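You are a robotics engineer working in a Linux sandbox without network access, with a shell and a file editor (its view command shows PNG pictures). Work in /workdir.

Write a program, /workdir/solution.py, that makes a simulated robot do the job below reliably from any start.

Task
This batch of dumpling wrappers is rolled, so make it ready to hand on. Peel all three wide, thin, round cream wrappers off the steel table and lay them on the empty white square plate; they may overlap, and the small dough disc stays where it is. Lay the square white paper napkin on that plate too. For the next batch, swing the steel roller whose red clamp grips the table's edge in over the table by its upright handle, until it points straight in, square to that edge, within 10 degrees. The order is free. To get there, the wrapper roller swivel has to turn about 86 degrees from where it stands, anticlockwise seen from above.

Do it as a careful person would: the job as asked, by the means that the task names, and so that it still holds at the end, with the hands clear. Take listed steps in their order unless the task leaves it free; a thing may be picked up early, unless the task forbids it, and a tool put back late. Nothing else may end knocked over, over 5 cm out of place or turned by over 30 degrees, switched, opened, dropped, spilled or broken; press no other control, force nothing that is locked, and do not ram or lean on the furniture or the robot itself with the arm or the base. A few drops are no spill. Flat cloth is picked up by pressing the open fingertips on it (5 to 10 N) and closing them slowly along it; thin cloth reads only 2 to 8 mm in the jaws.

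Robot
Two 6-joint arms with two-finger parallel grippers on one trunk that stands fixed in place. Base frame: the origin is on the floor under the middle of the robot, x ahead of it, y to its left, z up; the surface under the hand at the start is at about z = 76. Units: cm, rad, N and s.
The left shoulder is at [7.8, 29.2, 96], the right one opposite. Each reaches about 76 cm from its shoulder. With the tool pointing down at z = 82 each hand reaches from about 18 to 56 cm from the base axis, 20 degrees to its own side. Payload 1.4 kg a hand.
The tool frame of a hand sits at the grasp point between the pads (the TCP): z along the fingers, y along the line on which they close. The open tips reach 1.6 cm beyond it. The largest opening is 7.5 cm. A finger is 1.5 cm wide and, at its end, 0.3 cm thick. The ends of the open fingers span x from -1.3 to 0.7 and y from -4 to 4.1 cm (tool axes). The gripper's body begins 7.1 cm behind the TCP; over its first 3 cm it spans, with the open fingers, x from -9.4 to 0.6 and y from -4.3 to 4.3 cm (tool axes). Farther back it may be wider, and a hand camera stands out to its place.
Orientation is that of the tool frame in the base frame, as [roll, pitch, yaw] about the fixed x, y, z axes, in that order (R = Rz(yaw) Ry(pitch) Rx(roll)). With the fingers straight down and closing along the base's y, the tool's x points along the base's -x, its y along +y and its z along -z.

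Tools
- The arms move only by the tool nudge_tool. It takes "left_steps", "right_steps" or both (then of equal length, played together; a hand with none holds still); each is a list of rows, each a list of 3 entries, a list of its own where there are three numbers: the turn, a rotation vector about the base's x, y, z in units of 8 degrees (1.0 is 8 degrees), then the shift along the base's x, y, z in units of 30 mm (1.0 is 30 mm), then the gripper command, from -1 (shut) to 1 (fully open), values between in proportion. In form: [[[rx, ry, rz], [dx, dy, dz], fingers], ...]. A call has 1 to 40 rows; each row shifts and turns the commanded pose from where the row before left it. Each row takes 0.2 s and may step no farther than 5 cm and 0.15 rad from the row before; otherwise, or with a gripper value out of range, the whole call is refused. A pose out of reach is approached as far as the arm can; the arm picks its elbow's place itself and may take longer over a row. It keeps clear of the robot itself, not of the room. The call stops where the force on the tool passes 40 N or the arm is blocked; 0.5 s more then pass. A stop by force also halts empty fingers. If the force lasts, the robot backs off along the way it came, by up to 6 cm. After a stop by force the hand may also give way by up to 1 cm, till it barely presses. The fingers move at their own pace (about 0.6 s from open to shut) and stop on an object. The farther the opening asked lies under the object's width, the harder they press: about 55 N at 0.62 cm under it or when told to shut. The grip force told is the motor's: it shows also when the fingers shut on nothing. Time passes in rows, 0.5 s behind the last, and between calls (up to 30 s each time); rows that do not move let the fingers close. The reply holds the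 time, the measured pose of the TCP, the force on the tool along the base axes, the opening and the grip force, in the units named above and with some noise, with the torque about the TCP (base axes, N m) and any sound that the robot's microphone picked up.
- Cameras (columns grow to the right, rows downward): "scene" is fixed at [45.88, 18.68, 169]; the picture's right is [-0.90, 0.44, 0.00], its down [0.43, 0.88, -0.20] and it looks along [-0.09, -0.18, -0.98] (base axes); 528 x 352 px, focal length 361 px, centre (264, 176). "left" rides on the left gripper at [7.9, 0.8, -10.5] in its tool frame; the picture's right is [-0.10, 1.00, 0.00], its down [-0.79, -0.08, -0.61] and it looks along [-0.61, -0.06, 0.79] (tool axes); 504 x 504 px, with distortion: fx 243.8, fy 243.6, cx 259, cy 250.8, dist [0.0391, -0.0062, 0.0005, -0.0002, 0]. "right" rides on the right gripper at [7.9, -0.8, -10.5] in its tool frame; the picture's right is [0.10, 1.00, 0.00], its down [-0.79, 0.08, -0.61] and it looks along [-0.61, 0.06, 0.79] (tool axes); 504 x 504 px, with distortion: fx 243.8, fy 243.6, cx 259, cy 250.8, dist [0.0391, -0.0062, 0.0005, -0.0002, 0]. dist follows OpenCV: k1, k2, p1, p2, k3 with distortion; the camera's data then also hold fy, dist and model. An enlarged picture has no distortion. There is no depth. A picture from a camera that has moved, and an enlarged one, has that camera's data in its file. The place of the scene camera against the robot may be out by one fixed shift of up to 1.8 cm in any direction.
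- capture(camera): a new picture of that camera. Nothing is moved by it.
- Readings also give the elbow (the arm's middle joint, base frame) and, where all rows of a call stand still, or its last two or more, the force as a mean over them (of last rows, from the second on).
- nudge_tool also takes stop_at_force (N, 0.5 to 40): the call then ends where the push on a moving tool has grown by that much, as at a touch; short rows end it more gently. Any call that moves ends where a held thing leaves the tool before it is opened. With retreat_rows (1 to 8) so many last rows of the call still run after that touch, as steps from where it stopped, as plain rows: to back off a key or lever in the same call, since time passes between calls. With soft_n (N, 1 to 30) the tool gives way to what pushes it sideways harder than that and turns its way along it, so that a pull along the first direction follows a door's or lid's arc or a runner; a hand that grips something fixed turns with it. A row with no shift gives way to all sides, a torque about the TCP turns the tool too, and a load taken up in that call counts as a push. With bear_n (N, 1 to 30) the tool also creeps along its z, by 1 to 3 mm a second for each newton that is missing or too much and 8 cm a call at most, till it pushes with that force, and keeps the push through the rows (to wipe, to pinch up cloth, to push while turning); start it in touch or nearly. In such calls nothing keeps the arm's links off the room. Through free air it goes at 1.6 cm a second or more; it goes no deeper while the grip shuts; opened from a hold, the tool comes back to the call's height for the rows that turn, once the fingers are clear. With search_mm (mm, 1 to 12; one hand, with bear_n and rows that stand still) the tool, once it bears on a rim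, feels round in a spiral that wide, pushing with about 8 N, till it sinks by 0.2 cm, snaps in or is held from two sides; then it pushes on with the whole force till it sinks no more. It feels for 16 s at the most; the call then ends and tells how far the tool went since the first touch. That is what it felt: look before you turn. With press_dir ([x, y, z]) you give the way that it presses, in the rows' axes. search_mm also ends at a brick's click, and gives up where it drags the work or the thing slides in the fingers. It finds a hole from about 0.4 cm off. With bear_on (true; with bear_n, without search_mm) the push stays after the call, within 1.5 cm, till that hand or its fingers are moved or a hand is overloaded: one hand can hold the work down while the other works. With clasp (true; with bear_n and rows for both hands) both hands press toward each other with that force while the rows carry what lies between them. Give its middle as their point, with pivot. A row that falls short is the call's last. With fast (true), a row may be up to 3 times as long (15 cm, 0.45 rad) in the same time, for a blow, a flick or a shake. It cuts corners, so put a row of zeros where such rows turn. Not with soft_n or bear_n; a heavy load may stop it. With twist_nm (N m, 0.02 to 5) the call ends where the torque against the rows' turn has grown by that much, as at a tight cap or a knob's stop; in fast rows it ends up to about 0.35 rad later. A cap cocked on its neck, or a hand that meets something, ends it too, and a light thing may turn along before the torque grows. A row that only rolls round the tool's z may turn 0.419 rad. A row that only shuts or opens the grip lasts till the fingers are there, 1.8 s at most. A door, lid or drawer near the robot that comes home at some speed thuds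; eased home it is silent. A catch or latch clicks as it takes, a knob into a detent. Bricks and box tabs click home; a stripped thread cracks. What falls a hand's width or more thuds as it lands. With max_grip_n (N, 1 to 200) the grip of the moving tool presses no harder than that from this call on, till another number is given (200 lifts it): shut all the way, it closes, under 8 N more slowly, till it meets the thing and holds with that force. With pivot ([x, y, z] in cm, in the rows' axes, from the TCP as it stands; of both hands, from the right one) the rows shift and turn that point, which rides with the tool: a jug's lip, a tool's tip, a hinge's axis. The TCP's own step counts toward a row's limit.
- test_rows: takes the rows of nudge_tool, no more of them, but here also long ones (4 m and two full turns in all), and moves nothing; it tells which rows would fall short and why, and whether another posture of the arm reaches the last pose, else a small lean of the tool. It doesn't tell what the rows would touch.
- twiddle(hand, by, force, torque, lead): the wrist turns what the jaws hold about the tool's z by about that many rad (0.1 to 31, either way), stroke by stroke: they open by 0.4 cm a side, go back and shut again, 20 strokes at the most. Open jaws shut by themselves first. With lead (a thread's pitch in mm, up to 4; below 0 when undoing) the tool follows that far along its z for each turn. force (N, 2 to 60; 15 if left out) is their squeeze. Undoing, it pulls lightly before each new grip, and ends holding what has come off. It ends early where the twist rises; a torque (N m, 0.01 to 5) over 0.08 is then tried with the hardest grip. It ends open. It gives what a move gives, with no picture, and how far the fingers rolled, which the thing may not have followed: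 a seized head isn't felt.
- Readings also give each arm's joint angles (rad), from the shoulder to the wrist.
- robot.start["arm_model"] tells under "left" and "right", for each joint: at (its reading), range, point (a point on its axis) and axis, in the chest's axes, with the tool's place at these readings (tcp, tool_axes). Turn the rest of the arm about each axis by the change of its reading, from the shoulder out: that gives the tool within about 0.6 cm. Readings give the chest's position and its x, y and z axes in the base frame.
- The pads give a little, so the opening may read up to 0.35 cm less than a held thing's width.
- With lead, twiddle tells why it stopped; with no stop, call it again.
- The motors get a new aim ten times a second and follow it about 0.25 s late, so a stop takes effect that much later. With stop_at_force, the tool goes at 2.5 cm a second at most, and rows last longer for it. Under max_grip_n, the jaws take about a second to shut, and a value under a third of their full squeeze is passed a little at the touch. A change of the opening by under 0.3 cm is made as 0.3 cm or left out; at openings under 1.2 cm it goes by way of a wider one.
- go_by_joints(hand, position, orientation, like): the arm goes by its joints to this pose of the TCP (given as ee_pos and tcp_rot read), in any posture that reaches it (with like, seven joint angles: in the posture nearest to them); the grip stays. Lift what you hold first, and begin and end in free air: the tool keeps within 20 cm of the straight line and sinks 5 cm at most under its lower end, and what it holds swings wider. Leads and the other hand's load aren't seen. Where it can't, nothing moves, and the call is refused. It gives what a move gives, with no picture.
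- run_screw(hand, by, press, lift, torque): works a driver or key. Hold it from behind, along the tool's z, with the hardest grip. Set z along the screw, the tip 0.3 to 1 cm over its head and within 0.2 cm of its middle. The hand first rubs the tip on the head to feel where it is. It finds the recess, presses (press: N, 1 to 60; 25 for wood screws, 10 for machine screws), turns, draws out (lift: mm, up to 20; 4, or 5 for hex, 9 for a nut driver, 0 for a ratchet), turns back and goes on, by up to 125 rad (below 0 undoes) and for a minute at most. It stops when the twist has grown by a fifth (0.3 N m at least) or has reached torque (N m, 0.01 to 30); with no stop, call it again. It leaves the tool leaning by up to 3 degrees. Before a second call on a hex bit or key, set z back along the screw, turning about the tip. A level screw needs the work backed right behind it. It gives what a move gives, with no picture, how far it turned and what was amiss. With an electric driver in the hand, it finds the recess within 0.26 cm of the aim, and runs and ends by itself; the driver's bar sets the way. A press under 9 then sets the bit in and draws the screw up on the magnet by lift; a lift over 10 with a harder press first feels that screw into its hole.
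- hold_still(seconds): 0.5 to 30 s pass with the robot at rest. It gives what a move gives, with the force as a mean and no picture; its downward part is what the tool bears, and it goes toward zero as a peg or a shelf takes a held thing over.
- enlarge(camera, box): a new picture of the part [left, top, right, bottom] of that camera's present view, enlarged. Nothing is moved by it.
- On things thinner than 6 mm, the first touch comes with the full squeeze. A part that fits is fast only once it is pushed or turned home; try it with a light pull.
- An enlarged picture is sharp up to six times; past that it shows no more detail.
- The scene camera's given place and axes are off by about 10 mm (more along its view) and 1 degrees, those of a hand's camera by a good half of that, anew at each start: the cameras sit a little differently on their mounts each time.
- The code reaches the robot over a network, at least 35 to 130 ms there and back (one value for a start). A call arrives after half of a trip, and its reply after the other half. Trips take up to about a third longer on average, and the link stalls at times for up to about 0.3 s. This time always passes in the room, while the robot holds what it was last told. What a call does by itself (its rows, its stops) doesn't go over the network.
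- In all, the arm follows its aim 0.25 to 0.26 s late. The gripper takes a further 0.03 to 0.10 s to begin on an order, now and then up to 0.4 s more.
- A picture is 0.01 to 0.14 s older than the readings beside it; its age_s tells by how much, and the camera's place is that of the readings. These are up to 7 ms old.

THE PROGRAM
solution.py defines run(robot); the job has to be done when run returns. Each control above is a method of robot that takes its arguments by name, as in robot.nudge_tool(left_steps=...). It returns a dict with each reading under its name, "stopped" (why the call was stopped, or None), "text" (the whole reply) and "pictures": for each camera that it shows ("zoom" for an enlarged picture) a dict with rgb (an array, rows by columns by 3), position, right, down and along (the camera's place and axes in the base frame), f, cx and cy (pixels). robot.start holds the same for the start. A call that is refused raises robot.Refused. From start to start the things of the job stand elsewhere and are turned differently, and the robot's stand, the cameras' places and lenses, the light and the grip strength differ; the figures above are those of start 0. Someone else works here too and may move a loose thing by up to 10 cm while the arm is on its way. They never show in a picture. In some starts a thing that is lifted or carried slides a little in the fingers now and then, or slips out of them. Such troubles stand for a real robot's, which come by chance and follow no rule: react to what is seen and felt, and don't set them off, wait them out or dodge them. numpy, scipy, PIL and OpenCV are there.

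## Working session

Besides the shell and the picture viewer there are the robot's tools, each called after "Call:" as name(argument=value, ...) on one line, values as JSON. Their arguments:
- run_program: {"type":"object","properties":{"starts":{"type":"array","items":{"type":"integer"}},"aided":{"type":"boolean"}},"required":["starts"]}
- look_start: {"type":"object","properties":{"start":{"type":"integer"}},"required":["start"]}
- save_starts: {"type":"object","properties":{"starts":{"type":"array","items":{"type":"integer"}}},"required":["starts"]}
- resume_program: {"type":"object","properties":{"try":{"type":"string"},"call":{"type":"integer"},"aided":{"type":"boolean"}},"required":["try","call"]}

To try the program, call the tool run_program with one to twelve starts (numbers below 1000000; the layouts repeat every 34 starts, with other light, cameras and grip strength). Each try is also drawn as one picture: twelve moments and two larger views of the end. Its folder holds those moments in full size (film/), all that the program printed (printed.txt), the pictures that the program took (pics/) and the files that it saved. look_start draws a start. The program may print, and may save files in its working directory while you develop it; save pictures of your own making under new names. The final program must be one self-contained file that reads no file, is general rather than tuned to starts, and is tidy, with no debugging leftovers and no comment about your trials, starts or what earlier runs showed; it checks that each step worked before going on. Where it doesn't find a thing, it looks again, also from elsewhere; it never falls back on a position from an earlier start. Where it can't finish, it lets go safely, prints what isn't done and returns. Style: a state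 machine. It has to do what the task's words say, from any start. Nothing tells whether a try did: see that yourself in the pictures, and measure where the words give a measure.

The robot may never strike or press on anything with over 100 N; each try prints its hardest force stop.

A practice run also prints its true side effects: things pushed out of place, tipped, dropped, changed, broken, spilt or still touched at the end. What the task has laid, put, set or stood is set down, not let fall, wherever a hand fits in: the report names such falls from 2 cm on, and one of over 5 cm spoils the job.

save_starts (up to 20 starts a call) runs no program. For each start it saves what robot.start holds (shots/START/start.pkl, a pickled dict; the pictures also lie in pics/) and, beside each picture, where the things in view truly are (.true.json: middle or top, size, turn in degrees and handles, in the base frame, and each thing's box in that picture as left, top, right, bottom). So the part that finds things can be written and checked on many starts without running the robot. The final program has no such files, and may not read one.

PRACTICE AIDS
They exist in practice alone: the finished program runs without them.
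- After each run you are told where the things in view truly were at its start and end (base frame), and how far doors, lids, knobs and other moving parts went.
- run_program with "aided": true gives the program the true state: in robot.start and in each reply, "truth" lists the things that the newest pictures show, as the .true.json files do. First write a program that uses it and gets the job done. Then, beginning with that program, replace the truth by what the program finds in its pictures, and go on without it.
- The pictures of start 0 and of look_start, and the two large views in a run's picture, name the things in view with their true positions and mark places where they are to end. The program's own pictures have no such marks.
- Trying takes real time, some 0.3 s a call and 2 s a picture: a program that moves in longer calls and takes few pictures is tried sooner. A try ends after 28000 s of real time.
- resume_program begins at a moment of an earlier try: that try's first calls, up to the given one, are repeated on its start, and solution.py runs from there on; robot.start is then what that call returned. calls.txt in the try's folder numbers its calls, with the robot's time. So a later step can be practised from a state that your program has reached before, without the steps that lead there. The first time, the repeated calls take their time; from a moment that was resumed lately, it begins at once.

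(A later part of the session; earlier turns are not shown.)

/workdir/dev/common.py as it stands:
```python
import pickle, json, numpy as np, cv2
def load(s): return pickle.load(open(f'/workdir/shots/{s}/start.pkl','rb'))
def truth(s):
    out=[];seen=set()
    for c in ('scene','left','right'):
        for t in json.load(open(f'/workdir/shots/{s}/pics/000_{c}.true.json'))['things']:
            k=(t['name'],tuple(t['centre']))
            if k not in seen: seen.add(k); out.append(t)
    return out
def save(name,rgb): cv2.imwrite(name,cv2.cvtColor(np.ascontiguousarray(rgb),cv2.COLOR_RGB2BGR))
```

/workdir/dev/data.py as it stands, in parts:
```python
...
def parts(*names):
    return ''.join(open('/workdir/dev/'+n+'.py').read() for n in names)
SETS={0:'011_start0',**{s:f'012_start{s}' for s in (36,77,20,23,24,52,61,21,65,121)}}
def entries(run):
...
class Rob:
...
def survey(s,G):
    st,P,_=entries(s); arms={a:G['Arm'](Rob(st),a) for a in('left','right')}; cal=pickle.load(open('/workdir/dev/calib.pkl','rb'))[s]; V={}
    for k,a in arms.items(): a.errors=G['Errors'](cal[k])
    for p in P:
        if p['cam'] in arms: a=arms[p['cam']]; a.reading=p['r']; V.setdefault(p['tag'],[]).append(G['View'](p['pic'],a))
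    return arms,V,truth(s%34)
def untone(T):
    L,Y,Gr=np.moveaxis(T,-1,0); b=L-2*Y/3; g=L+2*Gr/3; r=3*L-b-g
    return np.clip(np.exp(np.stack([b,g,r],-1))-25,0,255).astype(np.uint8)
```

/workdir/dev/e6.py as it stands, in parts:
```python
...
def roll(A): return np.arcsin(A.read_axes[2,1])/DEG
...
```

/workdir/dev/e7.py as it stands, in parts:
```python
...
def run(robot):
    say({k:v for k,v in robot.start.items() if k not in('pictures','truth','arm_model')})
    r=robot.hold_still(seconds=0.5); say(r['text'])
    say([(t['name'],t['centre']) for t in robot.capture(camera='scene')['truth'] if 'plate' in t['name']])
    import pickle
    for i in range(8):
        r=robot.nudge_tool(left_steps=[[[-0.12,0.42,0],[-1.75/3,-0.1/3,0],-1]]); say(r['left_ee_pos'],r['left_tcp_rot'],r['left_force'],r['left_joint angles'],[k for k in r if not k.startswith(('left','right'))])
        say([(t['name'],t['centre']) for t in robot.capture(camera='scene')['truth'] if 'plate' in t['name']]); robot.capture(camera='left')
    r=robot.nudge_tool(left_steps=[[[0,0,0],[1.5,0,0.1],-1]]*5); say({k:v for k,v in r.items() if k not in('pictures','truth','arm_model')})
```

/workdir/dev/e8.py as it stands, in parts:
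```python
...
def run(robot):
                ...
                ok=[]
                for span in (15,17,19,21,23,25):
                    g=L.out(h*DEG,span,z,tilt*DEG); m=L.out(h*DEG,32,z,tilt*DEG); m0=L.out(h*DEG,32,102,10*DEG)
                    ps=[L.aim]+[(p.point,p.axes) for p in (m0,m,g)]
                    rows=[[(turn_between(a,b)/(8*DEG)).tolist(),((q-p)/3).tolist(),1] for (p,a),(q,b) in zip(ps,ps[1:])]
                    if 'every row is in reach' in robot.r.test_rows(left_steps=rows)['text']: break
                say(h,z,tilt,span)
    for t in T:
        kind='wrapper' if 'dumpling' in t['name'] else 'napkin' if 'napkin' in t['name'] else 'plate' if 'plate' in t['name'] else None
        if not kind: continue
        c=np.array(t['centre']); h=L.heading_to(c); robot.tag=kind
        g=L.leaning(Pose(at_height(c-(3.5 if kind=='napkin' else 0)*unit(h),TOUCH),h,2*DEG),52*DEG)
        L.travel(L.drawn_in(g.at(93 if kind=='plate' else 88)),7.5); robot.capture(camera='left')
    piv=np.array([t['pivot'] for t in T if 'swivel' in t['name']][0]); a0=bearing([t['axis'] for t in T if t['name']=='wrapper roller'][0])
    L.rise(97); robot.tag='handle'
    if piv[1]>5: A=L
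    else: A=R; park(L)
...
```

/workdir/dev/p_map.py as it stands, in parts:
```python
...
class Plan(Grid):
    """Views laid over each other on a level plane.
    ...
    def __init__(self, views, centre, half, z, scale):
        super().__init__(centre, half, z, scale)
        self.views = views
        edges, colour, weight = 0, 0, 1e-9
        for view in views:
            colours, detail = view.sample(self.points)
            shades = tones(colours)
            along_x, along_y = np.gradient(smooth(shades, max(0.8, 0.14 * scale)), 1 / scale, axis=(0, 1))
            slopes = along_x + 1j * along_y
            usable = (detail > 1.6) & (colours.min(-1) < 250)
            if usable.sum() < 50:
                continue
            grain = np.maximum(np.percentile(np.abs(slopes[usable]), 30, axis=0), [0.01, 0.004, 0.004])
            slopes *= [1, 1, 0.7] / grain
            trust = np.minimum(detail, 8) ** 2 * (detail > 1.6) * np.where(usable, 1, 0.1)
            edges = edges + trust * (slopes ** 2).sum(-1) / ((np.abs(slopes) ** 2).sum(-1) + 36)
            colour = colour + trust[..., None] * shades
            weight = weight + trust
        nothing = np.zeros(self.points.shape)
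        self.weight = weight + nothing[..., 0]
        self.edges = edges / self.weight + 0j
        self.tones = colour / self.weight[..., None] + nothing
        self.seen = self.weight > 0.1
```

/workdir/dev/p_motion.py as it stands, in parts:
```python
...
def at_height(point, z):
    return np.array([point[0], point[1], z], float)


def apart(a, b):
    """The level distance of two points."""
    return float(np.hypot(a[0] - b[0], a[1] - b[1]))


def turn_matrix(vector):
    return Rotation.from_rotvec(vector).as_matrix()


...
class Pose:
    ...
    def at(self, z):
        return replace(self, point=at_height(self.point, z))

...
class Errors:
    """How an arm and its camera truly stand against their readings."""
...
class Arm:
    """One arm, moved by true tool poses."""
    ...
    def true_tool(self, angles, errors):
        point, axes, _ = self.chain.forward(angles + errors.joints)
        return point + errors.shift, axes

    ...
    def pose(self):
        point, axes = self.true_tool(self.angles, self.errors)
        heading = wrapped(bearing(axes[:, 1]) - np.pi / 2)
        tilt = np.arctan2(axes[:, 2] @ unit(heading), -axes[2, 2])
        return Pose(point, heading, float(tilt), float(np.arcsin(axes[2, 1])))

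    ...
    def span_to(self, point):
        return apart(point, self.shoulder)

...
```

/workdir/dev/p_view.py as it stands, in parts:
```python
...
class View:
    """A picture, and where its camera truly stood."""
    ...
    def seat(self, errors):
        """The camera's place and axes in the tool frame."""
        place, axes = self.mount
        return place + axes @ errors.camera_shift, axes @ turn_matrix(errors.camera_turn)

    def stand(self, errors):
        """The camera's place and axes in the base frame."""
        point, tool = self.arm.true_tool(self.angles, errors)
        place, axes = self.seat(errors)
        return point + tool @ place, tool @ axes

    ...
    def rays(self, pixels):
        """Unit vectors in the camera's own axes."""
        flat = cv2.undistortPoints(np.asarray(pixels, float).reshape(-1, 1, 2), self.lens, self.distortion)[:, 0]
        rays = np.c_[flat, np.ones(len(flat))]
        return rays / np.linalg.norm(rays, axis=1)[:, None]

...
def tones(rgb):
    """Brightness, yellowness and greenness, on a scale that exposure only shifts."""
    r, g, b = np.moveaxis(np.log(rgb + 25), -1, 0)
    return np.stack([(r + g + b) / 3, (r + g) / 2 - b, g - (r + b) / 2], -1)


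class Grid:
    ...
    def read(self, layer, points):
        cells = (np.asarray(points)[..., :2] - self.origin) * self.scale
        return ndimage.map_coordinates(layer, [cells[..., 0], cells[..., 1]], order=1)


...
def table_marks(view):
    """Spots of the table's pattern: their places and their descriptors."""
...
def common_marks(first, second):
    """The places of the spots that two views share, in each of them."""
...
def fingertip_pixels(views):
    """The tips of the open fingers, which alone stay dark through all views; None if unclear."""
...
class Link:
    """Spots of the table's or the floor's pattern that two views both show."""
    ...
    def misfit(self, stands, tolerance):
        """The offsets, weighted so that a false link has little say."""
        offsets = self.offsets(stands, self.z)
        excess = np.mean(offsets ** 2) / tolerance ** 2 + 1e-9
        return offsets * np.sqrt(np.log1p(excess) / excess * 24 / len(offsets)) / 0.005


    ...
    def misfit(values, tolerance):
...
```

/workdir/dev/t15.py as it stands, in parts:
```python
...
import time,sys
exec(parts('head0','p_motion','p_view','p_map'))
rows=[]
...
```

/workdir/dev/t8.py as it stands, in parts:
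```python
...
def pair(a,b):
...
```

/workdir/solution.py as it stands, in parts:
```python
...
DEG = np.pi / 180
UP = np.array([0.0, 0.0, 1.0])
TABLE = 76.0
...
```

View /workdir/dev/v.png

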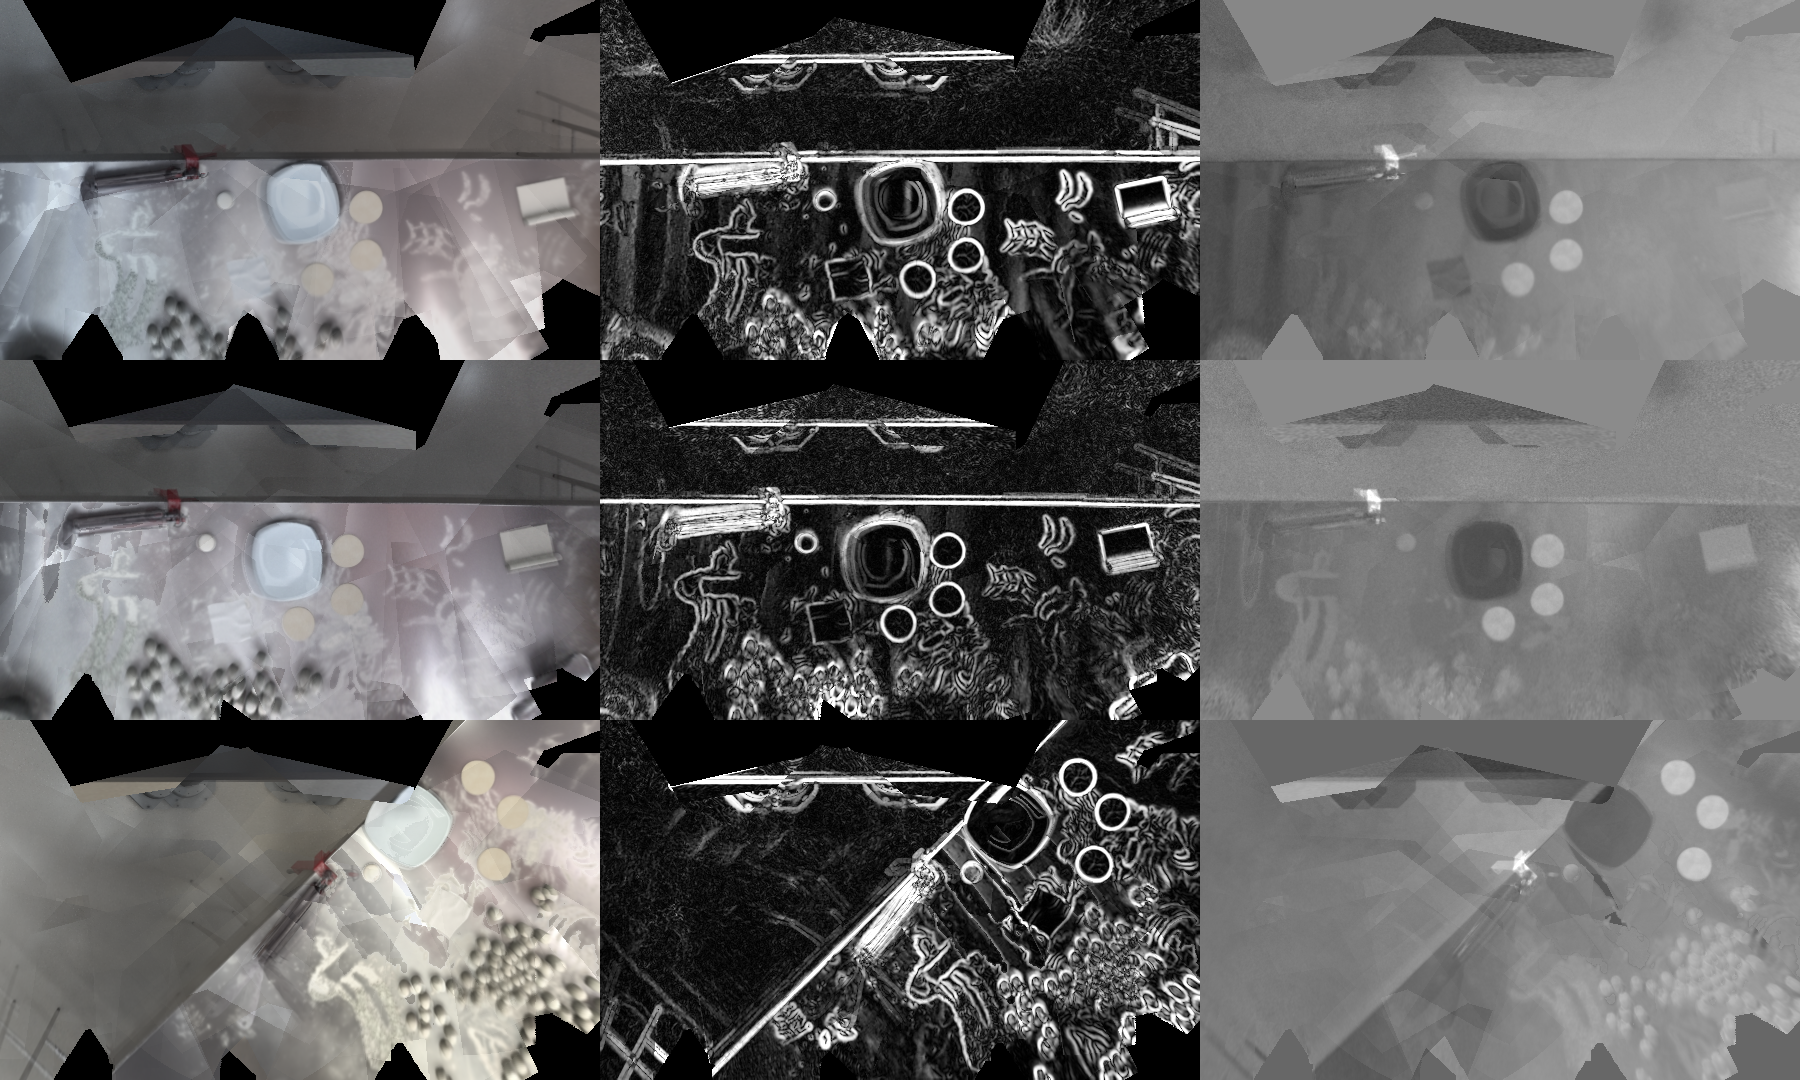

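```bash
cd /workdir/dev; cat >> p_map.py <<'E'

    def match(self, outline):
        """For each cell, how well `outline` about it runs along edges."""
        reach = int(np.abs(outline).max() * self.scale) + 4
        kernel = np.zeros((2 * reach + 1,) * 2, complex)
        cells = np.round(outline * self.scale).astype(int) + reach
        np.add.at(kernel, tuple(cells.T), np.conj(normals(outline) ** 2) / len(outline))
        kernel = ndimage.gaussian_filter(kernel, 0.2 * self.scale)
        return signal.fftconvolve(self.edges, kernel[::-1, ::-1], "same").real

    def trace(self, outline, slack):
        """The smooth closed line within `slack` of `outline` that best follows edges, and their clearness."""
        normal, count = normals(outline), len(outline)
        offsets = np.arange(-slack, slack + 0.01, 0.1)
        points = outline[:, None] + np.c_[normal.real, normal.imag][:, None] * offsets[:, None]
        clear = (self.read(self.edges, points) * np.conj(normal ** 2)[:, None]).real
        gain = clear * (1 + 0.1 * np.log1p(self.read(self.contrast, points))) - 0.1 * offsets ** 2
        bending = 6 * (offsets[:, None] - offsets) ** 2
        total, choices = np.zeros(len(offsets)), []
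        for step in range(2 * count):
            choices.append((total - bending).argmax(1))
            total = (total - bending).max(1) + gain[step % count]
        path, choice = np.zeros(count, int), total.argmax()
        for step in range(2 * count - 1, count // 2 - 1, -1):
            path[step % count] = choice
            choice = choices[step][choice]
        return points[np.arange(count), path], clear[np.arange(count), path]

    def find(self, shape, count, near=None, within=None):
        """The `count` best sightings of a shape."""
        turns = [0.0] if shape.squareness == 2 else np.arange(0, 90, 6) * DEG
        matches = np.array([self.match(shape.outline(turn, 240)) for turn in turns])
        best = matches.max(0)
        peaks = (best == ndimage.maximum_filter(best, int(shape.half * self.scale))) & (best > 0.05)
        if near is not None:
            peaks &= np.linalg.norm(self.points[..., :2] - near[:2], axis=-1) < within
        cells = np.argwhere(peaks)[np.argsort(-best[peaks])[:count]]
        sightings = [self.examine(shape, self.points[i, j], turns[matches[:, i, j].argmax()]) for i, j in cells]
        return sorted(filter(None, sightings), key=lambda each: -each.score)

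    def examine(self, shape, centre, turn):
        model = shape.outline(turn, 72)
        line, clear = self.trace(centre[:2] + model, shape.slack)
        seen = self.read(self.seen.astype(float), line) > 0.99
        if seen.mean() < 0.45:
            return None
        normal = normals(model)
        normal = np.c_[normal.real, normal.imag]
        rows = np.c_[normal, (normal * model).sum(1)]
        weights = np.sqrt(np.clip(clear, 0.02, None) * seen)[:, None]
        offsets = ((line - centre[:2] - model) * normal).sum(1)
        fit = np.linalg.lstsq(np.vstack([rows * weights, np.diag([0.2, 0.2, 3])]),
                              np.r_[offsets * weights[:, 0], 0, 0, 0], rcond=None)[0]
        inside = centre[:2] + model * np.linspace(0.1, 0.8, 8)[:, None, None]
        inside = inside[self.read(self.seen.astype(float), inside) > 0.99]
        yellow = self.tones[..., 1]
        sectors = ndimage.uniform_filter1d(np.where(seen, clear, clear[seen].mean()), 14, mode="wrap")
        return Sighting(shape, at_height(centre[:2] + fit[:2], self.z), turn, 1 + fit[2], seen.mean(),
                        clear[seen].mean(), sectors.min(), np.abs(self.read(self.edges, inside)).mean(),
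                        np.median((self.read(yellow, line - 0.7 * normal) - self.read(yellow, line + 0.7 * normal))[seen]), line)


def normals(outline):
    """The outward unit normals of a closed anticlockwise line, as complex numbers."""
    tangent = np.roll(outline, -1, 0) - np.roll(outline, 1, 0)
    normal = tangent[:, 1] - 1j * tangent[:, 0]
    return normal / np.abs(normal)


@dataclass(frozen=True)
class Shape:
    """A superellipse: 2 is the squareness of a circle."""
    name: str
    half: float
    squareness: float
    z: float
    slack: float

    def outline(self, turn, count):
        angles = np.arange(count) * 2 * np.pi / count
        sides = np.abs([np.cos(angles), np.sin(angles)]) ** self.squareness
        return np.c_[np.cos(angles + turn), np.sin(angles + turn)] * (self.half / sides.sum(0) ** (1 / self.squareness))[:, None]


WRAPPER = Shape("wrapper", 4.08, 2, TABLE + 0.1, 0.5)
NAPKIN = Shape("napkin", 4.85, 14, TABLE + 0.1, 0.6)
PLATE = Shape("plate", 9.4, 3.2, TABLE + 2, 0.7)


@dataclass
class Sighting:
    shape: Shape
    centre: np.ndarray
    turn: float
    size: float       # against the shape's own
    seen: float       # the share of the outline in view
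    edge: float       # how clear the outline is on the whole
    weakest: float    # and in its worst stretch
    rough: float      # how much pattern lies inside
    yellow: float     # by how much it is yellower than what is round it
    line: np.ndarray

    @property
    def score(self):
        return self.edge + self.weakest - 1.5 * self.rough
E
python3 - <<'E'
s=open('/workdir/dev/p_map.py').read()
s=s.replace("edges, colour, weight = 0, 0, 1e-9","edges, contrast, colour, weight = 0, 0, 0, 1e-9")
s=s.replace("""            edges = edges + trust * (slopes ** 2).sum(-1) / ((np.abs(slopes) ** 2).sum(-1) + 36)
""","""            power = (np.abs(slopes) ** 2).sum(-1)
            edges = edges + trust * (slopes ** 2).sum(-1) / (power + 36)
            contrast = contrast + trust * np.sqrt(power)
""")
s=s.replace("        self.tones = colour","        self.contrast = contrast / self.weight\n        self.tones = colour")
open('/workdir/dev/p_map.py','w').write(s)
E
cat > t16.py <<'E'
from data import *
import time,sys
exec(parts('head0','p_motion','p_view','p_map'))
np.set_printoptions(precision=1,suppress=True,linewidth=200)
def show(f,T,key):
    ts=[t for t in T if key in t['name']]; t=min(ts,key=lambda t:apart(t['centre'],f.centre)); d=apart(t['centre'],f.centre)
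    return ('* ' if d<3 else '  ')+str((f.centre-t['centre'])[:2] if d<3 else f.centre[:2].round())+' sc %.2f e %.2f w %.2f r %.2f y %.2f k %.2f s %.1f'%(f.score,f.edge,f.weakest,f.rough,f.yellow,f.size,f.seen)
for s in SETS:
    arms,V,T=survey(s,globals()); t=time.time(); print('==',s)
    pl=Plan(V['survey'],(45,15),np.array([45,75]),76.1,4)
    F=pl.find(WRAPPER,8); print(' W',' |'.join(show(f,T,'dumpling') for f in F[2:4]), [ (f.centre-min((t['centre'] for t in T if 'dumpling' in t['name']),key=lambda c:apart(c,f.centre)))[:2].round(1).tolist() for f in F[:2]])
    print(' N',' |'.join(show(f,T,'napkin') for f in pl.find(NAPKIN,25)[:3]))
    pl=Plan(V['survey'],(45,15),np.array([45,75]),78,3)
    print(' P',' |'.join(show(f,T,'plate') for f in pl.find(PLATE,6)[:2]))
E
python3 t16.py
```

```text
== 0
 W * [0.1 0.4] sc 1.44 e 0.82 w 0.73 r 0.07 y 0.06 k 0.99 s 1.0 |  [44. 78.] sc 0.27 e 0.41 w -0.03 r 0.07 y 0.00 k 0.94 s 1.0 [[0.1, 0.6], [0.0, 0.3]]
 N * [-0.4  0.2] sc 0.74 e 0.48 w 0.32 r 0.04 y -0.02 k 1.00 s 1.0 |  [ 48. -32.] sc 0.32 e 0.44 w 0.17 r 0.19 y -0.00 k 0.95 s 1.0 |  [53. 38.] sc 0.22 e 0.34 w 0.01 r 0.09 y -0.01 k 1.01 s 1.0
 P * [-0.1  0.4] sc 1.52 e 0.87 w 0.76 r 0.07 y -0.05 k 0.99 s 1.0 |  [25.  0.] sc 0.31 e 0.40 w -0.00 r 0.06 y 0.01 k 1.00 s 1.0
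== 36
 W * [-0.3  0.4] sc 1.45 e 0.80 w 0.76 r 0.07 y 0.05 k 0.99 s 1.0 |  [36. 86.] sc 0.32 e 0.47 w 0.29 r 0.29 y -0.00 k 0.98 s 0.8 [[-0.2, 0.4], [-0.3, 0.4]]
 N * [-0.5  0.3] sc 0.68 e 0.48 w 0.30 r 0.06 y -0.02 k 1.01 s 1.0 |  [ 52. -32.] sc 0.31 e 0.36 w 0.09 r 0.09 y 0.00 k 1.06 s 1.0 |  [58. 38.] sc 0.22 e 0.36 w -0.01 r 0.08 y -0.00 k 1.01 s 1.0
 P * [-0.3  0.2] sc 1.53 e 0.88 w 0.82 r 0.11 y -0.05 k 0.98 s 1.0 |  [48. 34.] sc -0.12 e 0.32 w -0.09 r 0.23 y -0.00 k 1.02 s 1.0
== 77
 W * [-0.2 -0.3] sc 1.52 e 0.88 w 0.79 r 0.10 y 0.08 k 0.96 s 1.0 |  [49. 83.] sc 0.24 e 0.44 w -0.03 r 0.11 y 0.01 k 0.96 s 1.0 [[-0.1, -0.2], [-0.4, -0.4]]
 N * [-0.7 -0.4] sc 0.69 e 0.53 w 0.25 r 0.06 y 0.01 k 1.01 s 1.0 |  [45. 55.] sc 0.24 e 0.33 w -0.03 r 0.04 y -0.00 k 0.98 s 1.0 |  [ 52. -28.] sc 0.22 e 0.39 w 0.05 r 0.15 y -0.00 k 1.05 s 1.0
 P * [-0.2 -0.3] sc 1.42 e 0.85 w 0.72 r 0.10 y -0.02 k 0.98 s 1.0 |  [ 48. -45.] sc 0.03 e 0.29 w -0.05 r 0.14 y -0.00 k 0.98 s 1.0
== 20
 W * [0.8 0.7] sc 1.40 e 0.77 w 0.69 r 0.04 y 0.06 k 0.99 s 1.0 |  [45. 74.] sc 0.27 e 0.39 w -0.02 r 0.06 y 0.01 k 1.01 s 1.0 [[0.7, 0.8], [0.7, 0.5]]
 N * [0.3 0.4] sc 0.47 e 0.32 w 0.20 r 0.03 y -0.00 k 1.02 s 1.0 |  [ 48. -37.] sc 0.24 e 0.38 w 0.05 r 0.12 y -0.00 k 1.00 s 1.0 |  [40. 46.] sc 0.22 e 0.32 w -0.03 r 0.05 y -0.00 k 1.01 s 1.0
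 P * [0.6 0.6] sc 1.46 e 0.85 w 0.72 r 0.07 y -0.05 k 0.99 s 1.0 |  [25.  1.] sc 0.31 e 0.40 w 0.00 r 0.06 y 0.02 k 1.00 s 1.0
== 23
 W * [-0.4  0.8] sc 1.65 e 0.90 w 0.86 r 0.07 y 0.07 k 1.01 s 1.0 |  [ 75. -13.] sc 0.28 e 0.45 w 0.26 r 0.29 y 0.00 k 1.04 s 1.0 [[-0.6, 0.6], [-0.1, 0.6]]
 N * [-0.4  0.2] sc 0.83 e 0.48 w 0.40 r 0.03 y -0.00 k 1.04 s 1.0 |  [14. 68.] sc 0.31 e 0.38 w 0.03 r 0.07 y -0.00 k 1.03 s 1.0 |  [ 77. -54.] sc 0.28 e 0.27 w 0.13 r 0.08 y -0.00 k 0.99 s 1.0
 P * [-0.1  0.4] sc 1.47 e 0.82 w 0.74 r 0.06 y -0.05 k 0.99 s 0.9 |  [25.  0.] sc 0.13 e 0.25 w -0.05 r 0.04 y 0.00 k 0.99 s 1.0
== 24
 W * [-0.4  1. ] sc 1.59 e 0.88 w 0.81 r 0.07 y 0.07 k 1.01 s 1.0 |  [72. -9.] sc 0.12 e 0.34 w 0.14 r 0.24 y 0.00 k 1.01 s 1.0 [[-0.6, 1.0], [-0.0, 0.7]]
 N * [-0.2  0.3] sc 0.75 e 0.49 w 0.30 r 0.03 y -0.01 k 1.02 s 1.0 |  [66. -3.] sc 0.25 e 0.33 w 0.08 r 0.10 y -0.00 k 1.03 s 1.0 |  [10. 72.] sc 0.24 e 0.36 w 0.01 r 0.09 y -0.01 k 1.00 s 0.9
 P * [-0.4  0.5] sc 1.60 e 0.89 w 0.84 r 0.09 y -0.05 k 1.00 s 0.9 |  [25.  0.] sc 0.12 e 0.24 w -0.05 r 0.04 y 0.00 k 1.00 s 1.0
== 52
 W * [-0.3  1.2] sc 1.58 e 0.88 w 0.81 r 0.07 y 0.08 k 1.01 s 1.0 |  [ 72. -10.] sc 0.25 e 0.38 w 0.19 r 0.21 y 0.00 k 1.03 s 1.0 [[-0.5, 1.2], [-0.0, 0.8]]
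 N * [-0.3  0.4] sc 0.73 e 0.46 w 0.31 r 0.03 y -0.01 k 1.03 s 1.0 |  [11. 73.] sc 0.26 e 0.39 w 0.03 r 0.10 y -0.01 k 1.00 s 0.9 |  [ 8. 55.] sc 0.22 e 0.39 w 0.02 r 0.12 y -0.01 k 0.99 s 1.0
 P * [-0.3  0.8] sc 1.58 e 0.87 w 0.81 r 0.07 y -0.04 k 0.99 s 0.9 |  [24.  1.] sc 0.15 e 0.24 w -0.03 r 0.04 y 0.00 k 1.02 s 1.0
== 61
 W * [-0.4  0.6] sc 1.62 e 0.89 w 0.84 r 0.07 y 0.07 k 0.99 s 1.0 |  [34. 21.] sc 0.27 e 0.37 w 0.09 r 0.13 y -0.01 k 1.03 s 1.0 [[-0.5, 0.4], [-0.4, 0.5]]
 N   [ 10. -37.] sc 1.16 e 0.78 w 0.61 r 0.16 y -0.05 k 1.02 s 0.5 |* [-0.4  0.3] sc 0.54 e 0.41 w 0.17 r 0.02 y 0.00 k 1.00 s 1.0 |  [ 82. -48.] sc 0.46 e 0.45 w 0.24 r 0.15 y 0.00 k 1.01 s 0.5
 P * [-0.4  0.3] sc 1.47 e 0.80 w 0.74 r 0.05 y -0.04 k 0.98 s 0.8 |  [25.  1.] sc 0.16 e 0.25 w -0.02 r 0.05 y 0.00 k 1.00 s 1.0
== 21
 W * [-0.1  0.2] sc 1.43 e 0.79 w 0.72 r 0.05 y 0.06 k 0.98 s 1.0 |  [40. 73.] sc 0.26 e 0.40 w -0.01 r 0.08 y 0.01 k 0.95 s 1.0 [[-0.0, 0.2], [-0.1, 0.1]]
 N * [-0.5 -0.1] sc 0.41 e 0.30 w 0.15 r 0.03 y -0.01 k 1.00 s 1.0 |  [35. 51.] sc 0.23 e 0.31 w -0.02 r 0.04 y -0.00 k 1.00 s 1.0 |  [ 42. -31.] sc 0.22 e 0.31 w 0.05 r 0.09 y -0.00 k 0.99 s 1.0
 P * [-0.2  0.1] sc 1.56 e 0.88 w 0.81 r 0.09 y -0.06 k 0.98 s 1.0 |  [39. -5.] sc -0.03 e 0.26 w -0.04 r 0.17 y -0.00 k 1.02 s 1.0
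== 65
 W * [-0.  -0.2] sc 1.36 e 0.77 w 0.66 r 0.05 y 0.08 k 0.98 s 1.0 |  [44. 82.] sc 0.22 e 0.40 w -0.05 r 0.09 y 0.01 k 1.02 s 1.0 [[-0.0, -0.1], [-0.1, -0.3]]
 N * [-0.3 -0.3] sc 0.57 e 0.35 w 0.26 r 0.03 y 0.01 k 1.03 s 1.0 |  [ 48. -28.] sc 0.36 e 0.41 w 0.10 r 0.10 y -0.00 k 0.99 s 1.0 |  [40. 55.] sc 0.23 e 0.31 w -0.02 r 0.04 y -0.00 k 1.01 s 1.0
 P * [-0.  -0.2] sc 1.30 e 0.76 w 0.62 r 0.05 y -0.03 k 0.99 s 1.0 |  [25. -1.] sc 0.30 e 0.39 w -0.00 r 0.06 y 0.01 k 1.00 s 1.0
== 121
 W * [-0.4  0.3] sc 1.40 e 0.80 w 0.69 r 0.06 y 0.06 k 1.00 s 1.0 |  [49. 78.] sc 0.30 e 0.43 w -0.02 r 0.07 y 0.01 k 1.03 s 1.0 [[-0.3, 0.4], [-0.4, 0.3]]
 N   [ 10. -38.] sc 0.73 e 0.65 w 0.26 r 0.12 y -0.04 k 0.99 s 0.5 |* [-0.3  0.2] sc 0.63 e 0.40 w 0.29 r 0.04 y -0.02 k 1.02 s 1.0 |  [ 52. -33.] sc 0.28 e 0.32 w 0.10 r 0.09 y 0.00 k 1.03 s 1.0
 P * [-0.3  0.3] sc 1.56 e 0.87 w 0.80 r 0.08 y -0.05 k 0.98 s 1.0 |  [46. 71.] sc -0.02 e 0.33 w 0.02 r 0.24 y 0.00 k 0.97 s 1.0
```

```bash
cd /workdir/dev; cat > t17.py <<'E'
from data import *; from mont import mont
exec(parts('head0','p_motion','p_view','p_map'))
np.set_printoptions(precision=1,suppress=True,linewidth=200)
ims=[]
for s in SETS:
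    arms,V,T=survey(s,globals()); print('==',s,end=' ')
    for tag,key,sh in (('wrapper','dumpling',WRAPPER),('napkin','napkin',NAPKIN),('plate','plate',PLATE)):
        for v in V.get(tag,[]):
            tcp=v.arm.true_tool(v.angles,v.arm.errors)[0]; c=np.array(min((t['centre'] for t in T if key in t['name']),key=lambda c:apart(c,tcp)))
            ref=Plan(V['survey'],c,16,sh.z,4).find(sh,3,c,2)[0]
            pl=Plan([v],c,20,sh.z,6); F=pl.find(sh,8,c,12); f=min(F,key=lambda f:apart(f.centre,c)); o=[g.score for g in F if g is not f and apart(g.centre,c)>3 and g.yellow<0.03]
            print(tag[0],(f.centre-ref.centre)[:2],'%.2f/%.2f k%.2f s%.1f'%(f.score,max(o,default=0),f.size,f.seen),end=' | ')
            if tag=='napkin':
                im=np.hstack([untone(pl.tones)[40:-40,40:-40],cv2.cvtColor(np.clip(np.abs(pl.edges)*300,0,255).astype(np.uint8),cv2.COLOR_GRAY2BGR)[40:-40,40:-40]]); ims.append(im)
    print()
while len(ims)%4: ims.append(ims[0]*0)
cv2.imwrite('v.png',np.vstack([np.hstack(ims[k:k+4]) for k in range(0,len(ims),4)]))
E
python3 t17.py
```

```text
== 0 w [-1.  0.] 1.50/0.18 k0.96 s1.0 | w [ 0.1 -0. ] 1.74/0.09 k1.02 s1.0 | w [-2.   0.3] 1.65/0.10 k0.93 s1.0 | n [ 0.7 -0.3] 0.52/0.16 k1.04 s1.0 | p [ 0. -0.] 1.54/0.00 k0.99 s0.9 | 
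== 36 w [-0.1  0.1] 1.63/0.26 k0.99 s1.0 | w [-0.2  0.1] 1.72/0.20 k1.02 s1.0 | w [ 0.1 -0.1] 1.67/0.13 k1.01 s1.0 | n [ 0.1 -0. ] 0.45/0.01 k1.02 s1.0 | p [-0.1  0.1] 1.62/0.00 k0.99 s0.8 | 
== 77 w [0.  0.2] 1.66/0.21 k0.98 s1.0 | w [-0.2  0. ] 1.74/0.31 k1.02 s1.0 | w [0.2 0. ] 1.69/0.08 k0.99 s1.0 | n [-0.   0.1] 0.82/0.08 k0.99 s1.0 | p [-0.1  0.1] 1.63/-0.28 k0.99 s0.8 | 
== 20 w [-3.3  0.4] 0.50/0.17 k0.93 s1.0 | w [ 0.1 -0. ] 1.71/0.20 k1.02 s1.0 | w [-2.  -4.5] -0.25/-0.03 k1.01 s1.0 | n [ 0.7 -0.7] 0.35/0.24 k1.02 s1.0 | p [ 0.  -0.1] 1.17/0.00 k0.99 s0.9 | 
== 23 w [0. 0.] 1.70/0.20 k1.04 s1.0 | w [-0.2  0.1] 1.71/0.29 k1.05 s1.0 | n [ 0.1 -0.1] 0.95/0.07 k1.04 s0.9 | p [ 0.1 -0. ] 1.51/0.00 k1.00 s0.9 | 
== 24 w [ 0.1 -0.1] 1.61/0.06 k1.03 s1.0 | w [0.2 0.2] 1.74/0.12 k1.06 s1.0 | w [-0.2 -0. ] 1.68/0.18 k1.04 s1.0 | n [0.  0.1] 0.82/0.37 k1.03 s0.9 | p [0.3 0.1] 1.49/0.00 k1.01 s0.9 | 
== 52 w [-0.  -0.1] 1.65/0.15 k1.03 s1.0 | w [0.3 0.2] 1.77/0.10 k1.05 s1.0 | w [-0.  -0.1] 1.70/0.33 k1.04 s1.0 | n [ 0.1 -0. ] 0.76/0.33 k1.03 s0.9 | p [ 0.1 -0. ] 1.69/0.00 k1.01 s0.9 | 
== 61 w [0.1 0. ] 1.67/0.15 k1.01 s1.0 | w [0.2 0.3] 1.76/0.20 k1.04 s1.0 | w [ 0.1 -0. ] 1.70/0.28 k1.02 s1.0 | n [ 0.1 -0.1] 0.58/0.13 k1.02 s0.9 | p [ 0. -0.] 1.55/0.00 k1.00 s0.9 | 
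== 21 w [-0.3  0. ] 1.46/0.14 k0.98 s1.0 | w [0.1 0. ] 1.63/0.18 k1.01 s1.0 | w [-0.2 -0. ] 1.56/0.10 k1.00 s1.0 | n [-0.1  0.2] 0.31/0.04 k1.03 s1.0 | p [-0.   0.1] 1.35/-0.07 k0.99 s0.9 | 
== 65 w [0.1 0.2] 1.46/0.18 k0.99 s1.0 | w [-0.1 -0. ] 1.78/0.30 k1.01 s1.0 | w [ 0.2 -0.1] 1.59/0.02 k1.01 s1.0 | n [0.1 0. ] 0.59/0.06 k1.03 s1.0 | p [-0.1 -0. ] 1.13/0.00 k0.99 s0.9 | 
== 121 w [ 1.7 -0.1] 1.56/0.20 k1.04 s1.0 | w [-0.  -0.1] 1.76/0.13 k1.02 s1.0 | w [ 0.3 -0.2] 1.63/0.01 k1.00 s1.0 | n [ 1.  -0.9] 0.38/0.10 k1.05 s1.0 | p [-0.1 -0. ] 1.39/-0.05 k0.98 s0.8 | 
```

View /workdir/dev/v.png

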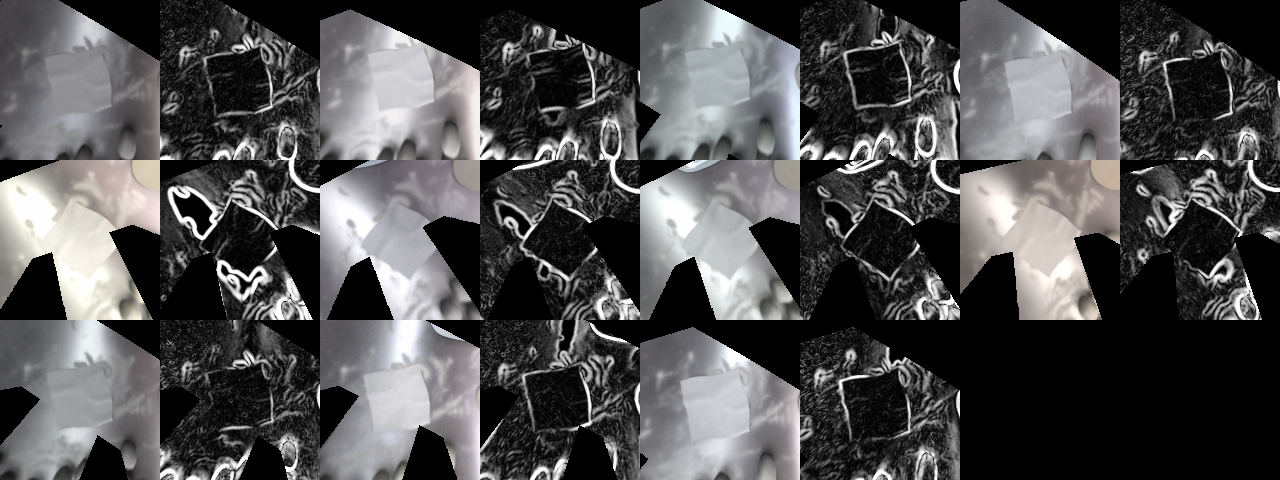

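```bash
cd /workdir/dev; cat > t18.py <<'E'
from data import *
exec(parts('head0','p_motion','p_view','p_map'))
np.set_printoptions(precision=1,suppress=True,linewidth=220)
for s in (0,20,121,65,36):
    st,P,_=entries(s); A=Arm(Rob(st),'left'); A.errors=Errors(pickle.load(open('calib.pkl','rb'))[s]['left']); V=[]
    for p in P:
        if p['cam']=='left': A.reading=p['r']; v=View(p['pic'],A); v.tag=p['tag']; v.tilt=A.pose.tilt/DEG; v.age=p['pic']['age_s']; v.drift=np.linalg.norm(v.mount[0]-[7.9,0.8,-10.5]); V.append(v)
    marks={v:f for v in V if (f:=table_marks(v))}
    links=[Link(pair,pl) for pair in itertools.combinations(marks,2) if (pl:=common_marks(marks[pair[0]],marks[pair[1]]))]
    own=V[:8]; seen=own[0].rays(fingertip_pixels(own)); n=len(V)
    def mis(x,tol):
        E=Errors(x[:15]); S={}
        for i,v in enumerate(V):
            e=x[:15].copy(); e[3:6]+=x[15+3*i:18+3*i]; S[v]=v.stand(Errors(e))
        place,axes=own[0].seat(E); ex=(FINGERTIPS-place)@axes
        return np.concatenate([x[:15]/Errors.SPREAD,x[15:]/(2*DEG)]+[l.misfit(S,tol) for l in links]+[(ex/np.linalg.norm(ex,axis=1)[:,None]-seen).ravel()/0.004,(A.true_tool(A.chain.rest,E)[0]-A.chain.tcp)/0.5])
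    x=np.r_[A.errors.values,np.zeros(3*n)]
    for tol in (0.02,0.004): x=least_squares(mis,x,args=(tol,),max_nfev=10,x_scale=np.r_[Errors.SPREAD,[.03]*3*n]).x
    D=(x[15:].reshape(-1,3)+x[3:6])/DEG
    print(s,x[:3]/DEG); print('  tilt ',np.array([v.tilt for v in V])); print('  q4   ',np.array([v.angles[3]/DEG for v in V]));print('  d4   ',D[:,0]); print('  d5   ',D[:,1]); print('  d6   ',D[:,2]); print('  links',np.array([sum(v in (l.ends[0][0],l.ends[1][0]) for l in links) for v in V]))
E
python3 t18.py
```

```text
0 [ 0.   0.2 -1.5]
  tilt  [ 8.9  5.3 11.9  7.1 23.1 27.9 23.4 30.4 15.6  4.9  4.3 30.7 34.5]
  q4    [77.1 80.2 78.1 78.9 65.8 64.7 68.6 59.4 73.3 82.2 66.8 57.9 55.1]
  d4    [-2.9 -3.  -2.5 -1.2 -2.2 -2.6 -2.9 -2.7 -4.2 -3.  -2.7 -5.4 -1.9]
  d5    [ 0.7  0.3  0.  -3.3  0.3  0.1  0.2  0.6  0.2  0.5  0.1  0.7  0.8]
  d6    [0.6 0.5 0.8 0.2 0.8 0.8 0.6 0.5 0.7 0.3 0.6 0.5 0.7]
  links [3 7 6 1 3 5 8 4 8 8 5 2 4]
20 [-0.  -0.5 -2.1]
  tilt  [10.8  6.8 13.9  8.8 24.7 30.2 25.1 32.1 15.1  6.3  6.  32.3 42. ]
  q4    [76.9 80.6 78.1 78.9 66.2 64.1 68.  59.1 75.6 83.4 67.  57.4 45.5]
  d4    [ -4.1  -3.8  -3.1  -2.   -3.1  -3.6  -4.   -4.2  -9.5  -4.6  -3.5 -13.   -3.3]
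  d5    [-1.1 -1.3 -1.4 -0.  -0.9 -1.8 -1.8 -2.2 -2.5 -1.9 -1.9 -3.1 -2.3]
  d6    [ 1.1  2.1  2.2 -0.2  2.7  1.9  2.4  1.6  2.5  0.9  1.8  2.1  2.6]
  links [2 3 4 2 3 5 6 4 4 2 4 2 3]
121 [-0.   0.7  0.3]
  tilt  [ 3.1 -1.1  5.9  1.1 17.  22.6 17.6 24.5 20.5 -1.6 -0.6 36.9 40.4]
  q4    [77.  80.4 78.3 79.2 66.4 63.9 67.5 59.6 61.4 82.9 79.6 40.8 40.7]
  d4    [1.7 1.4 1.9 2.  2.6 2.1 1.9 2.1 4.1 1.7 1.6 2.2 3.9]
  d5    [ 0.3 -0.5 -0.9 -0.3 -0.9 -0.6 -0.   0.5  0.1  0.5 -0.1  1.1  1.2]
  d6    [-0.3 -0.4 -0.6  0.7  0.1 -0.3 -0.4 -0.6 -0.4 -0.  -0.2 -0.2 -0.7]
  links [4 7 5 1 2 5 9 6 5 5 6 1 2]
65 [-0.1  0.2 -0.2]
  tilt  [ 2.7 -1.4  5.7  0.7 16.5 21.2 17.  23.8  9.5 -1.9 -0.8 21.8 22.9]
  q4    [76.8 80.2 77.8 78.9 65.8 64.1 67.9 59.3 71.3 75.6 67.1 58.1 56. ]
  d4    [2.9 2.6 2.8 3.1 3.2 3.2 3.1 3.3 3.6 3.  2.8 3.9 3.7]
  d5    [-1.  -1.3 -1.6 -1.1 -1.6 -1.3 -1.1 -0.9 -1.5 -1.  -1.3 -0.7 -0.6]
  d6    [0.5 0.4 0.2 0.5 0.5 0.5 0.6 0.4 0.3 0.8 0.4 0.5 0.6]
  links [ 4  7  6  0  5  6 11  6  9  6  6  1  3]
36 [ 0.   0.6 -0.3]
  tilt  [ 6.   2.   8.9  4.1 19.8 24.7 20.1 27.3 23.7  1.5  2.6 39.  43.4]
  q4    [76.7 80.1 77.6 78.6 65.7 64.1 67.8 59.1 62.3 82.1 78.2 41.4 39.1]
  d4    [-0.7 -0.8 -0.5 -0.3 -0.2 -0.3 -0.5 -0.4 -0.5 -0.8 -0.8 -0.5 -0.2]
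  d5    [1.9 1.6 1.3 1.3 1.3 1.4 1.8 2.  1.5 1.9 1.4 1.6 2.3]
  d6    [4.3 3.8 3.6 4.  3.8 3.8 4.1 4.  3.9 4.2 3.6 3.7 3.6]
  links [3 5 4 2 3 6 6 4 3 5 5 0 2]
```

```bash
cd /workdir/dev; cat > t19.py <<'E'
from data import *
exec(parts('head0','p_motion','p_view','p_map'))
np.set_printoptions(precision=1,suppress=True,linewidth=220)
for s in (0,20,121,65):
    st,P,_=entries(s); A=Arm(Rob(st),'left'); A.errors=Errors(pickle.load(open('calib.pkl','rb'))[s]['left']); V=[]
    for p in P:
        if p['cam']=='left': A.reading=p['r']; v=View(p['pic'],A); v.p=p; v.pose=A.pose; v.rt=A.read_tool; V.append(v)
    marks={v:f for v in V if (f:=table_marks(v))}
    print(s,A.errors.joints/DEG,A.errors.shift)
    for v in V[8:]:
        links=[Link((u,v),pl) for u in V[:8] if (pl:=common_marks(marks[u],marks[v]))]
        H=turn_matrix(v.pose.heading*UP); tcp=v.pose.point
        def mis(x,tol):
            S={u:(u.position,u.axes) for u in V}; Q=turn_matrix(H@x[:3]); S[v]=(tcp+H@x[3:]+Q@(v.position-tcp),Q@v.axes)
            return np.concatenate([x[:3]/0.2,x[3:]/5]+[l.misfit(S,tol) for l in links])
        x=np.zeros(6)
        for tol in (0.03,0.004): o=least_squares(mis,x,args=(tol,)); x=o.x
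        print('  ',len(links),'q',v.angles/DEG,'span %.0f tilt %.0f'%(A.span_to(tcp),v.pose.tilt/DEG),'rot',x[:3]/DEG,'sh',x[3:],'tcp true-read',H.T@(tcp-v.rt[0])+x[3:],'mount',v.mount[0],'age',v.p['pic']['age_s'],'F',v.p['r']['left_force'])
E
python3 t19.py
```

```text
0 [ 0.8  0.7 -1.4 -2.4  1.   0.5] [-1.3  0.7  0.3]
   5 q [-1.1 60.7 33.5 73.3 90.1  0.3] span 51 tilt 16 rot [-0.4 -0.9 -0.1] sh [0.5 0.1 0.5] tcp true-read [0.6 0.4 0.9] mount [  7.9   0.9 -10.6] age 0.085 F [4.8, -0.4, 2.1]
   4 q [21.6 49.4 46.5 82.2 89.8 -0.1] span 43 tilt 5 rot [ 0.1 -0.1  0.1] sh [ 0.  -0.  -0.1] tcp true-read [-0.  -0.2  0.1] mount [  8.    0.9 -10.6] age 0.102 F [3.0, -1.3, -0.3]
   3 q [-1.1 42.8 69.2 66.8 90.3  0.5] span 41 tilt 4 rot [-0.  0.  0.] sh [-0.   0.  -0.2] tcp true-read [ 0.3  0.5 -0. ] mount [  7.9   0.9 -10.6] age 0.099 F [3.5, -0.7, -0.5]
   1 q [10.4 64.7 29.8 57.9 90.   0.1] span 58 tilt 31 rot [-0.8 -2.4 -0.4] sh [0.4 0.4 1.4] tcp true-read [0.2 0.4 2. ] mount [  8.    0.9 -10.5] age 0.093 F [10.4, -1.3, 1.6]
   2 q [25.2 66.9 26.5 55.1 89.8  0.2] span 60 tilt 35 rot [ 0.3  0.1 -0.1] sh [-0.3  0.  -0.3] tcp true-read [-0.6 -0.5  0.4] mount [  7.8   0.8 -10.6] age 0.107 F [-8.7, 4.4, -0.3]
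20 [ 0.6  0.2 -1.6 -3.4  0.2  2.7] [-1.5  1.3 -0. ]
   2 q [ 4.3 63.2 31.  75.6 90.1  0.1] span 51 tilt 15 rot [-0.1 -4.2  0.1] sh [ 1.6 -0.2  1.8] tcp true-read [2.  0.2 2.5] mount [  7.7   0.7 -10.4] age 0.047 F [9.8, -0.4, 2.8]
   2 q [24.3 50.3 44.8 83.4 90.  -0.2] span 44 tilt 6 rot [0.3 0.1 0.2] sh [ 0.  -0.2  0. ] tcp true-read [ 0.1 -0.3  0.4] mount [  7.8   0.7 -10.5] age 0.055 F [-7.0, 3.7, -2.7]
   3 q [ 5.7 43.3 68.5 67.  90.2  0.3] span 42 tilt 6 rot [ 0.1 -0.1  0.1] sh [-0.  -0.  -0.3] tcp true-read [0.5 0.4 0. ] mount [  7.8   0.7 -10.5] age 0.055 F [6.1, 0.3, -0.2]
   2 q [15.1 68.  27.1 57.4 89.9  0.1] span 59 tilt 32 rot [-0.5 -7.6 -0.1] sh [1.8 0.1 3.5] tcp true-read [1.8 0.1 4.8] mount [  7.6   0.8 -10.6] age 0.049 F [12.3, -4.2, -0.9]
   2 q [29.2 64.9 32.4 45.5 89.7 -0.1] span 62 tilt 42 rot [-0.7  0.3  0.3] sh [-0.5  0.3 -0.5] tcp true-read [-0.7 -0.2  1.1] mount [  7.8   0.8 -10.5] age 0.042 F [-4.6, 2.8, -1.1]
121 [-0.2  0.9 -2.5  4.6 -1.  -0.9] [ 0.9  0.6 -0.5]
   4 q [-0.9 62.7 32.4 61.4 90.  -0.2] span 56 tilt 21 rot [-0.4  1.5 -0.1] sh [-0.7  0.1 -0.8] tcp true-read [-0.9  0.7 -1.2] mount [  7.9   0.7 -10.5] age 0.095 F [-14.0, 1.4, -1.6]
   4 q [24.  49.9 45.8 82.9 89.9  0.3] span 43 tilt -2 rot [0.4 0.8 0.5] sh [ 0.4 -0.1 -0.1] tcp true-read [-0.1  0.7 -0. ] mount [  7.9   0.7 -10.5] age 0.088 F [4.8, -1.3, -0.4]
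   4 q [-1.1 58.  40.  79.6 90.2  0. ] span 46 tilt -1 rot [ 0.7 -0.6  0.1] sh [-0.1 -0.1 -0.3] tcp true-read [-0.2  0.4 -0.3] mount [  7.9   0.7 -10.5] age 0.112 F [-8.4, -0.4, -1.6]
   1 q [ 9.8 63.2 36.1 40.8 90.1  0.2] span 63 tilt 37 rot [0.3 0.8 1.1] sh [-0.4 -0.   0.3] tcp true-read [-0.6  0.7 -0.5] mount [  7.9   0.7 -10.5] age 0.09 F [-3.6, 0.7, -0.4]
   2 q [23.4 69.2 26.7 40.7 89.9  0.3] span 65 tilt 40 rot [1.6 0.9 0.8] sh [-0.6 -0.4 -0.7] tcp true-read [-1.   0.6 -1.6] mount [  8.    0.7 -10.5] age 0.114 F [-8.0, 4.1, -1.7]
65 [-0.2  0.9 -1.1  3.7 -1.8  0.3] [ 1.1  0.5 -0.1]
   6 q [-6.2 59.7 36.  71.3 90.2 -0.3] span 51 tilt 10 rot [-0.3  0.5 -0.3] sh [ 0.1 -0.1 -0.1] tcp true-read [-0.  -0.1 -0.5] mount [  7.8   0.8 -10.6] age 0.125 F [-12.0, -1.5, -1.0]
   4 q [14.  39.7 63.1 75.6 90.1  0.1] span 40 tilt -2 rot [-0.  -0.1  0.2] sh [ 0.1  0.  -0.2] tcp true-read [-0.   0.4 -0.1] mount [  7.8   0.7 -10.5] age 0.117 F [5.6, -0.4, 1.9]
   4 q [-8.1 42.3 67.9 67.1 90.2 -0.2] span 42 tilt -1 rot [ 0.4 -0.4  0. ] sh [ 0.2 -0.2 -0.3] tcp true-read [ 0.2 -0.3 -0.3] mount [  7.9   0.8 -10.5] age 0.114 F [-0.3, 0.0, 1.7]
   1 q [ 5.7 61.6 35.  58.1 90.   0. ] span 56 tilt 22 rot [-0.  1.  0.] sh [-0.1  0.   0.1] tcp true-read [-0.2  0.3 -0.5] mount [  7.8   0.7 -10.5] age 0.127 F [-5.0, 0.5, -2.4]
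   2 q [21.4 62.6 35.  56.  90.   0.1] span 57 tilt 23 rot [ 0.4 -0.1 -0.1] sh [ 0.  -0.1 -0.1] tcp true-read [-0.4  0.4 -0.9] mount [  7.9   0.9 -10.5] age 0.11 F [14.0, -4.8, 1.4]
```

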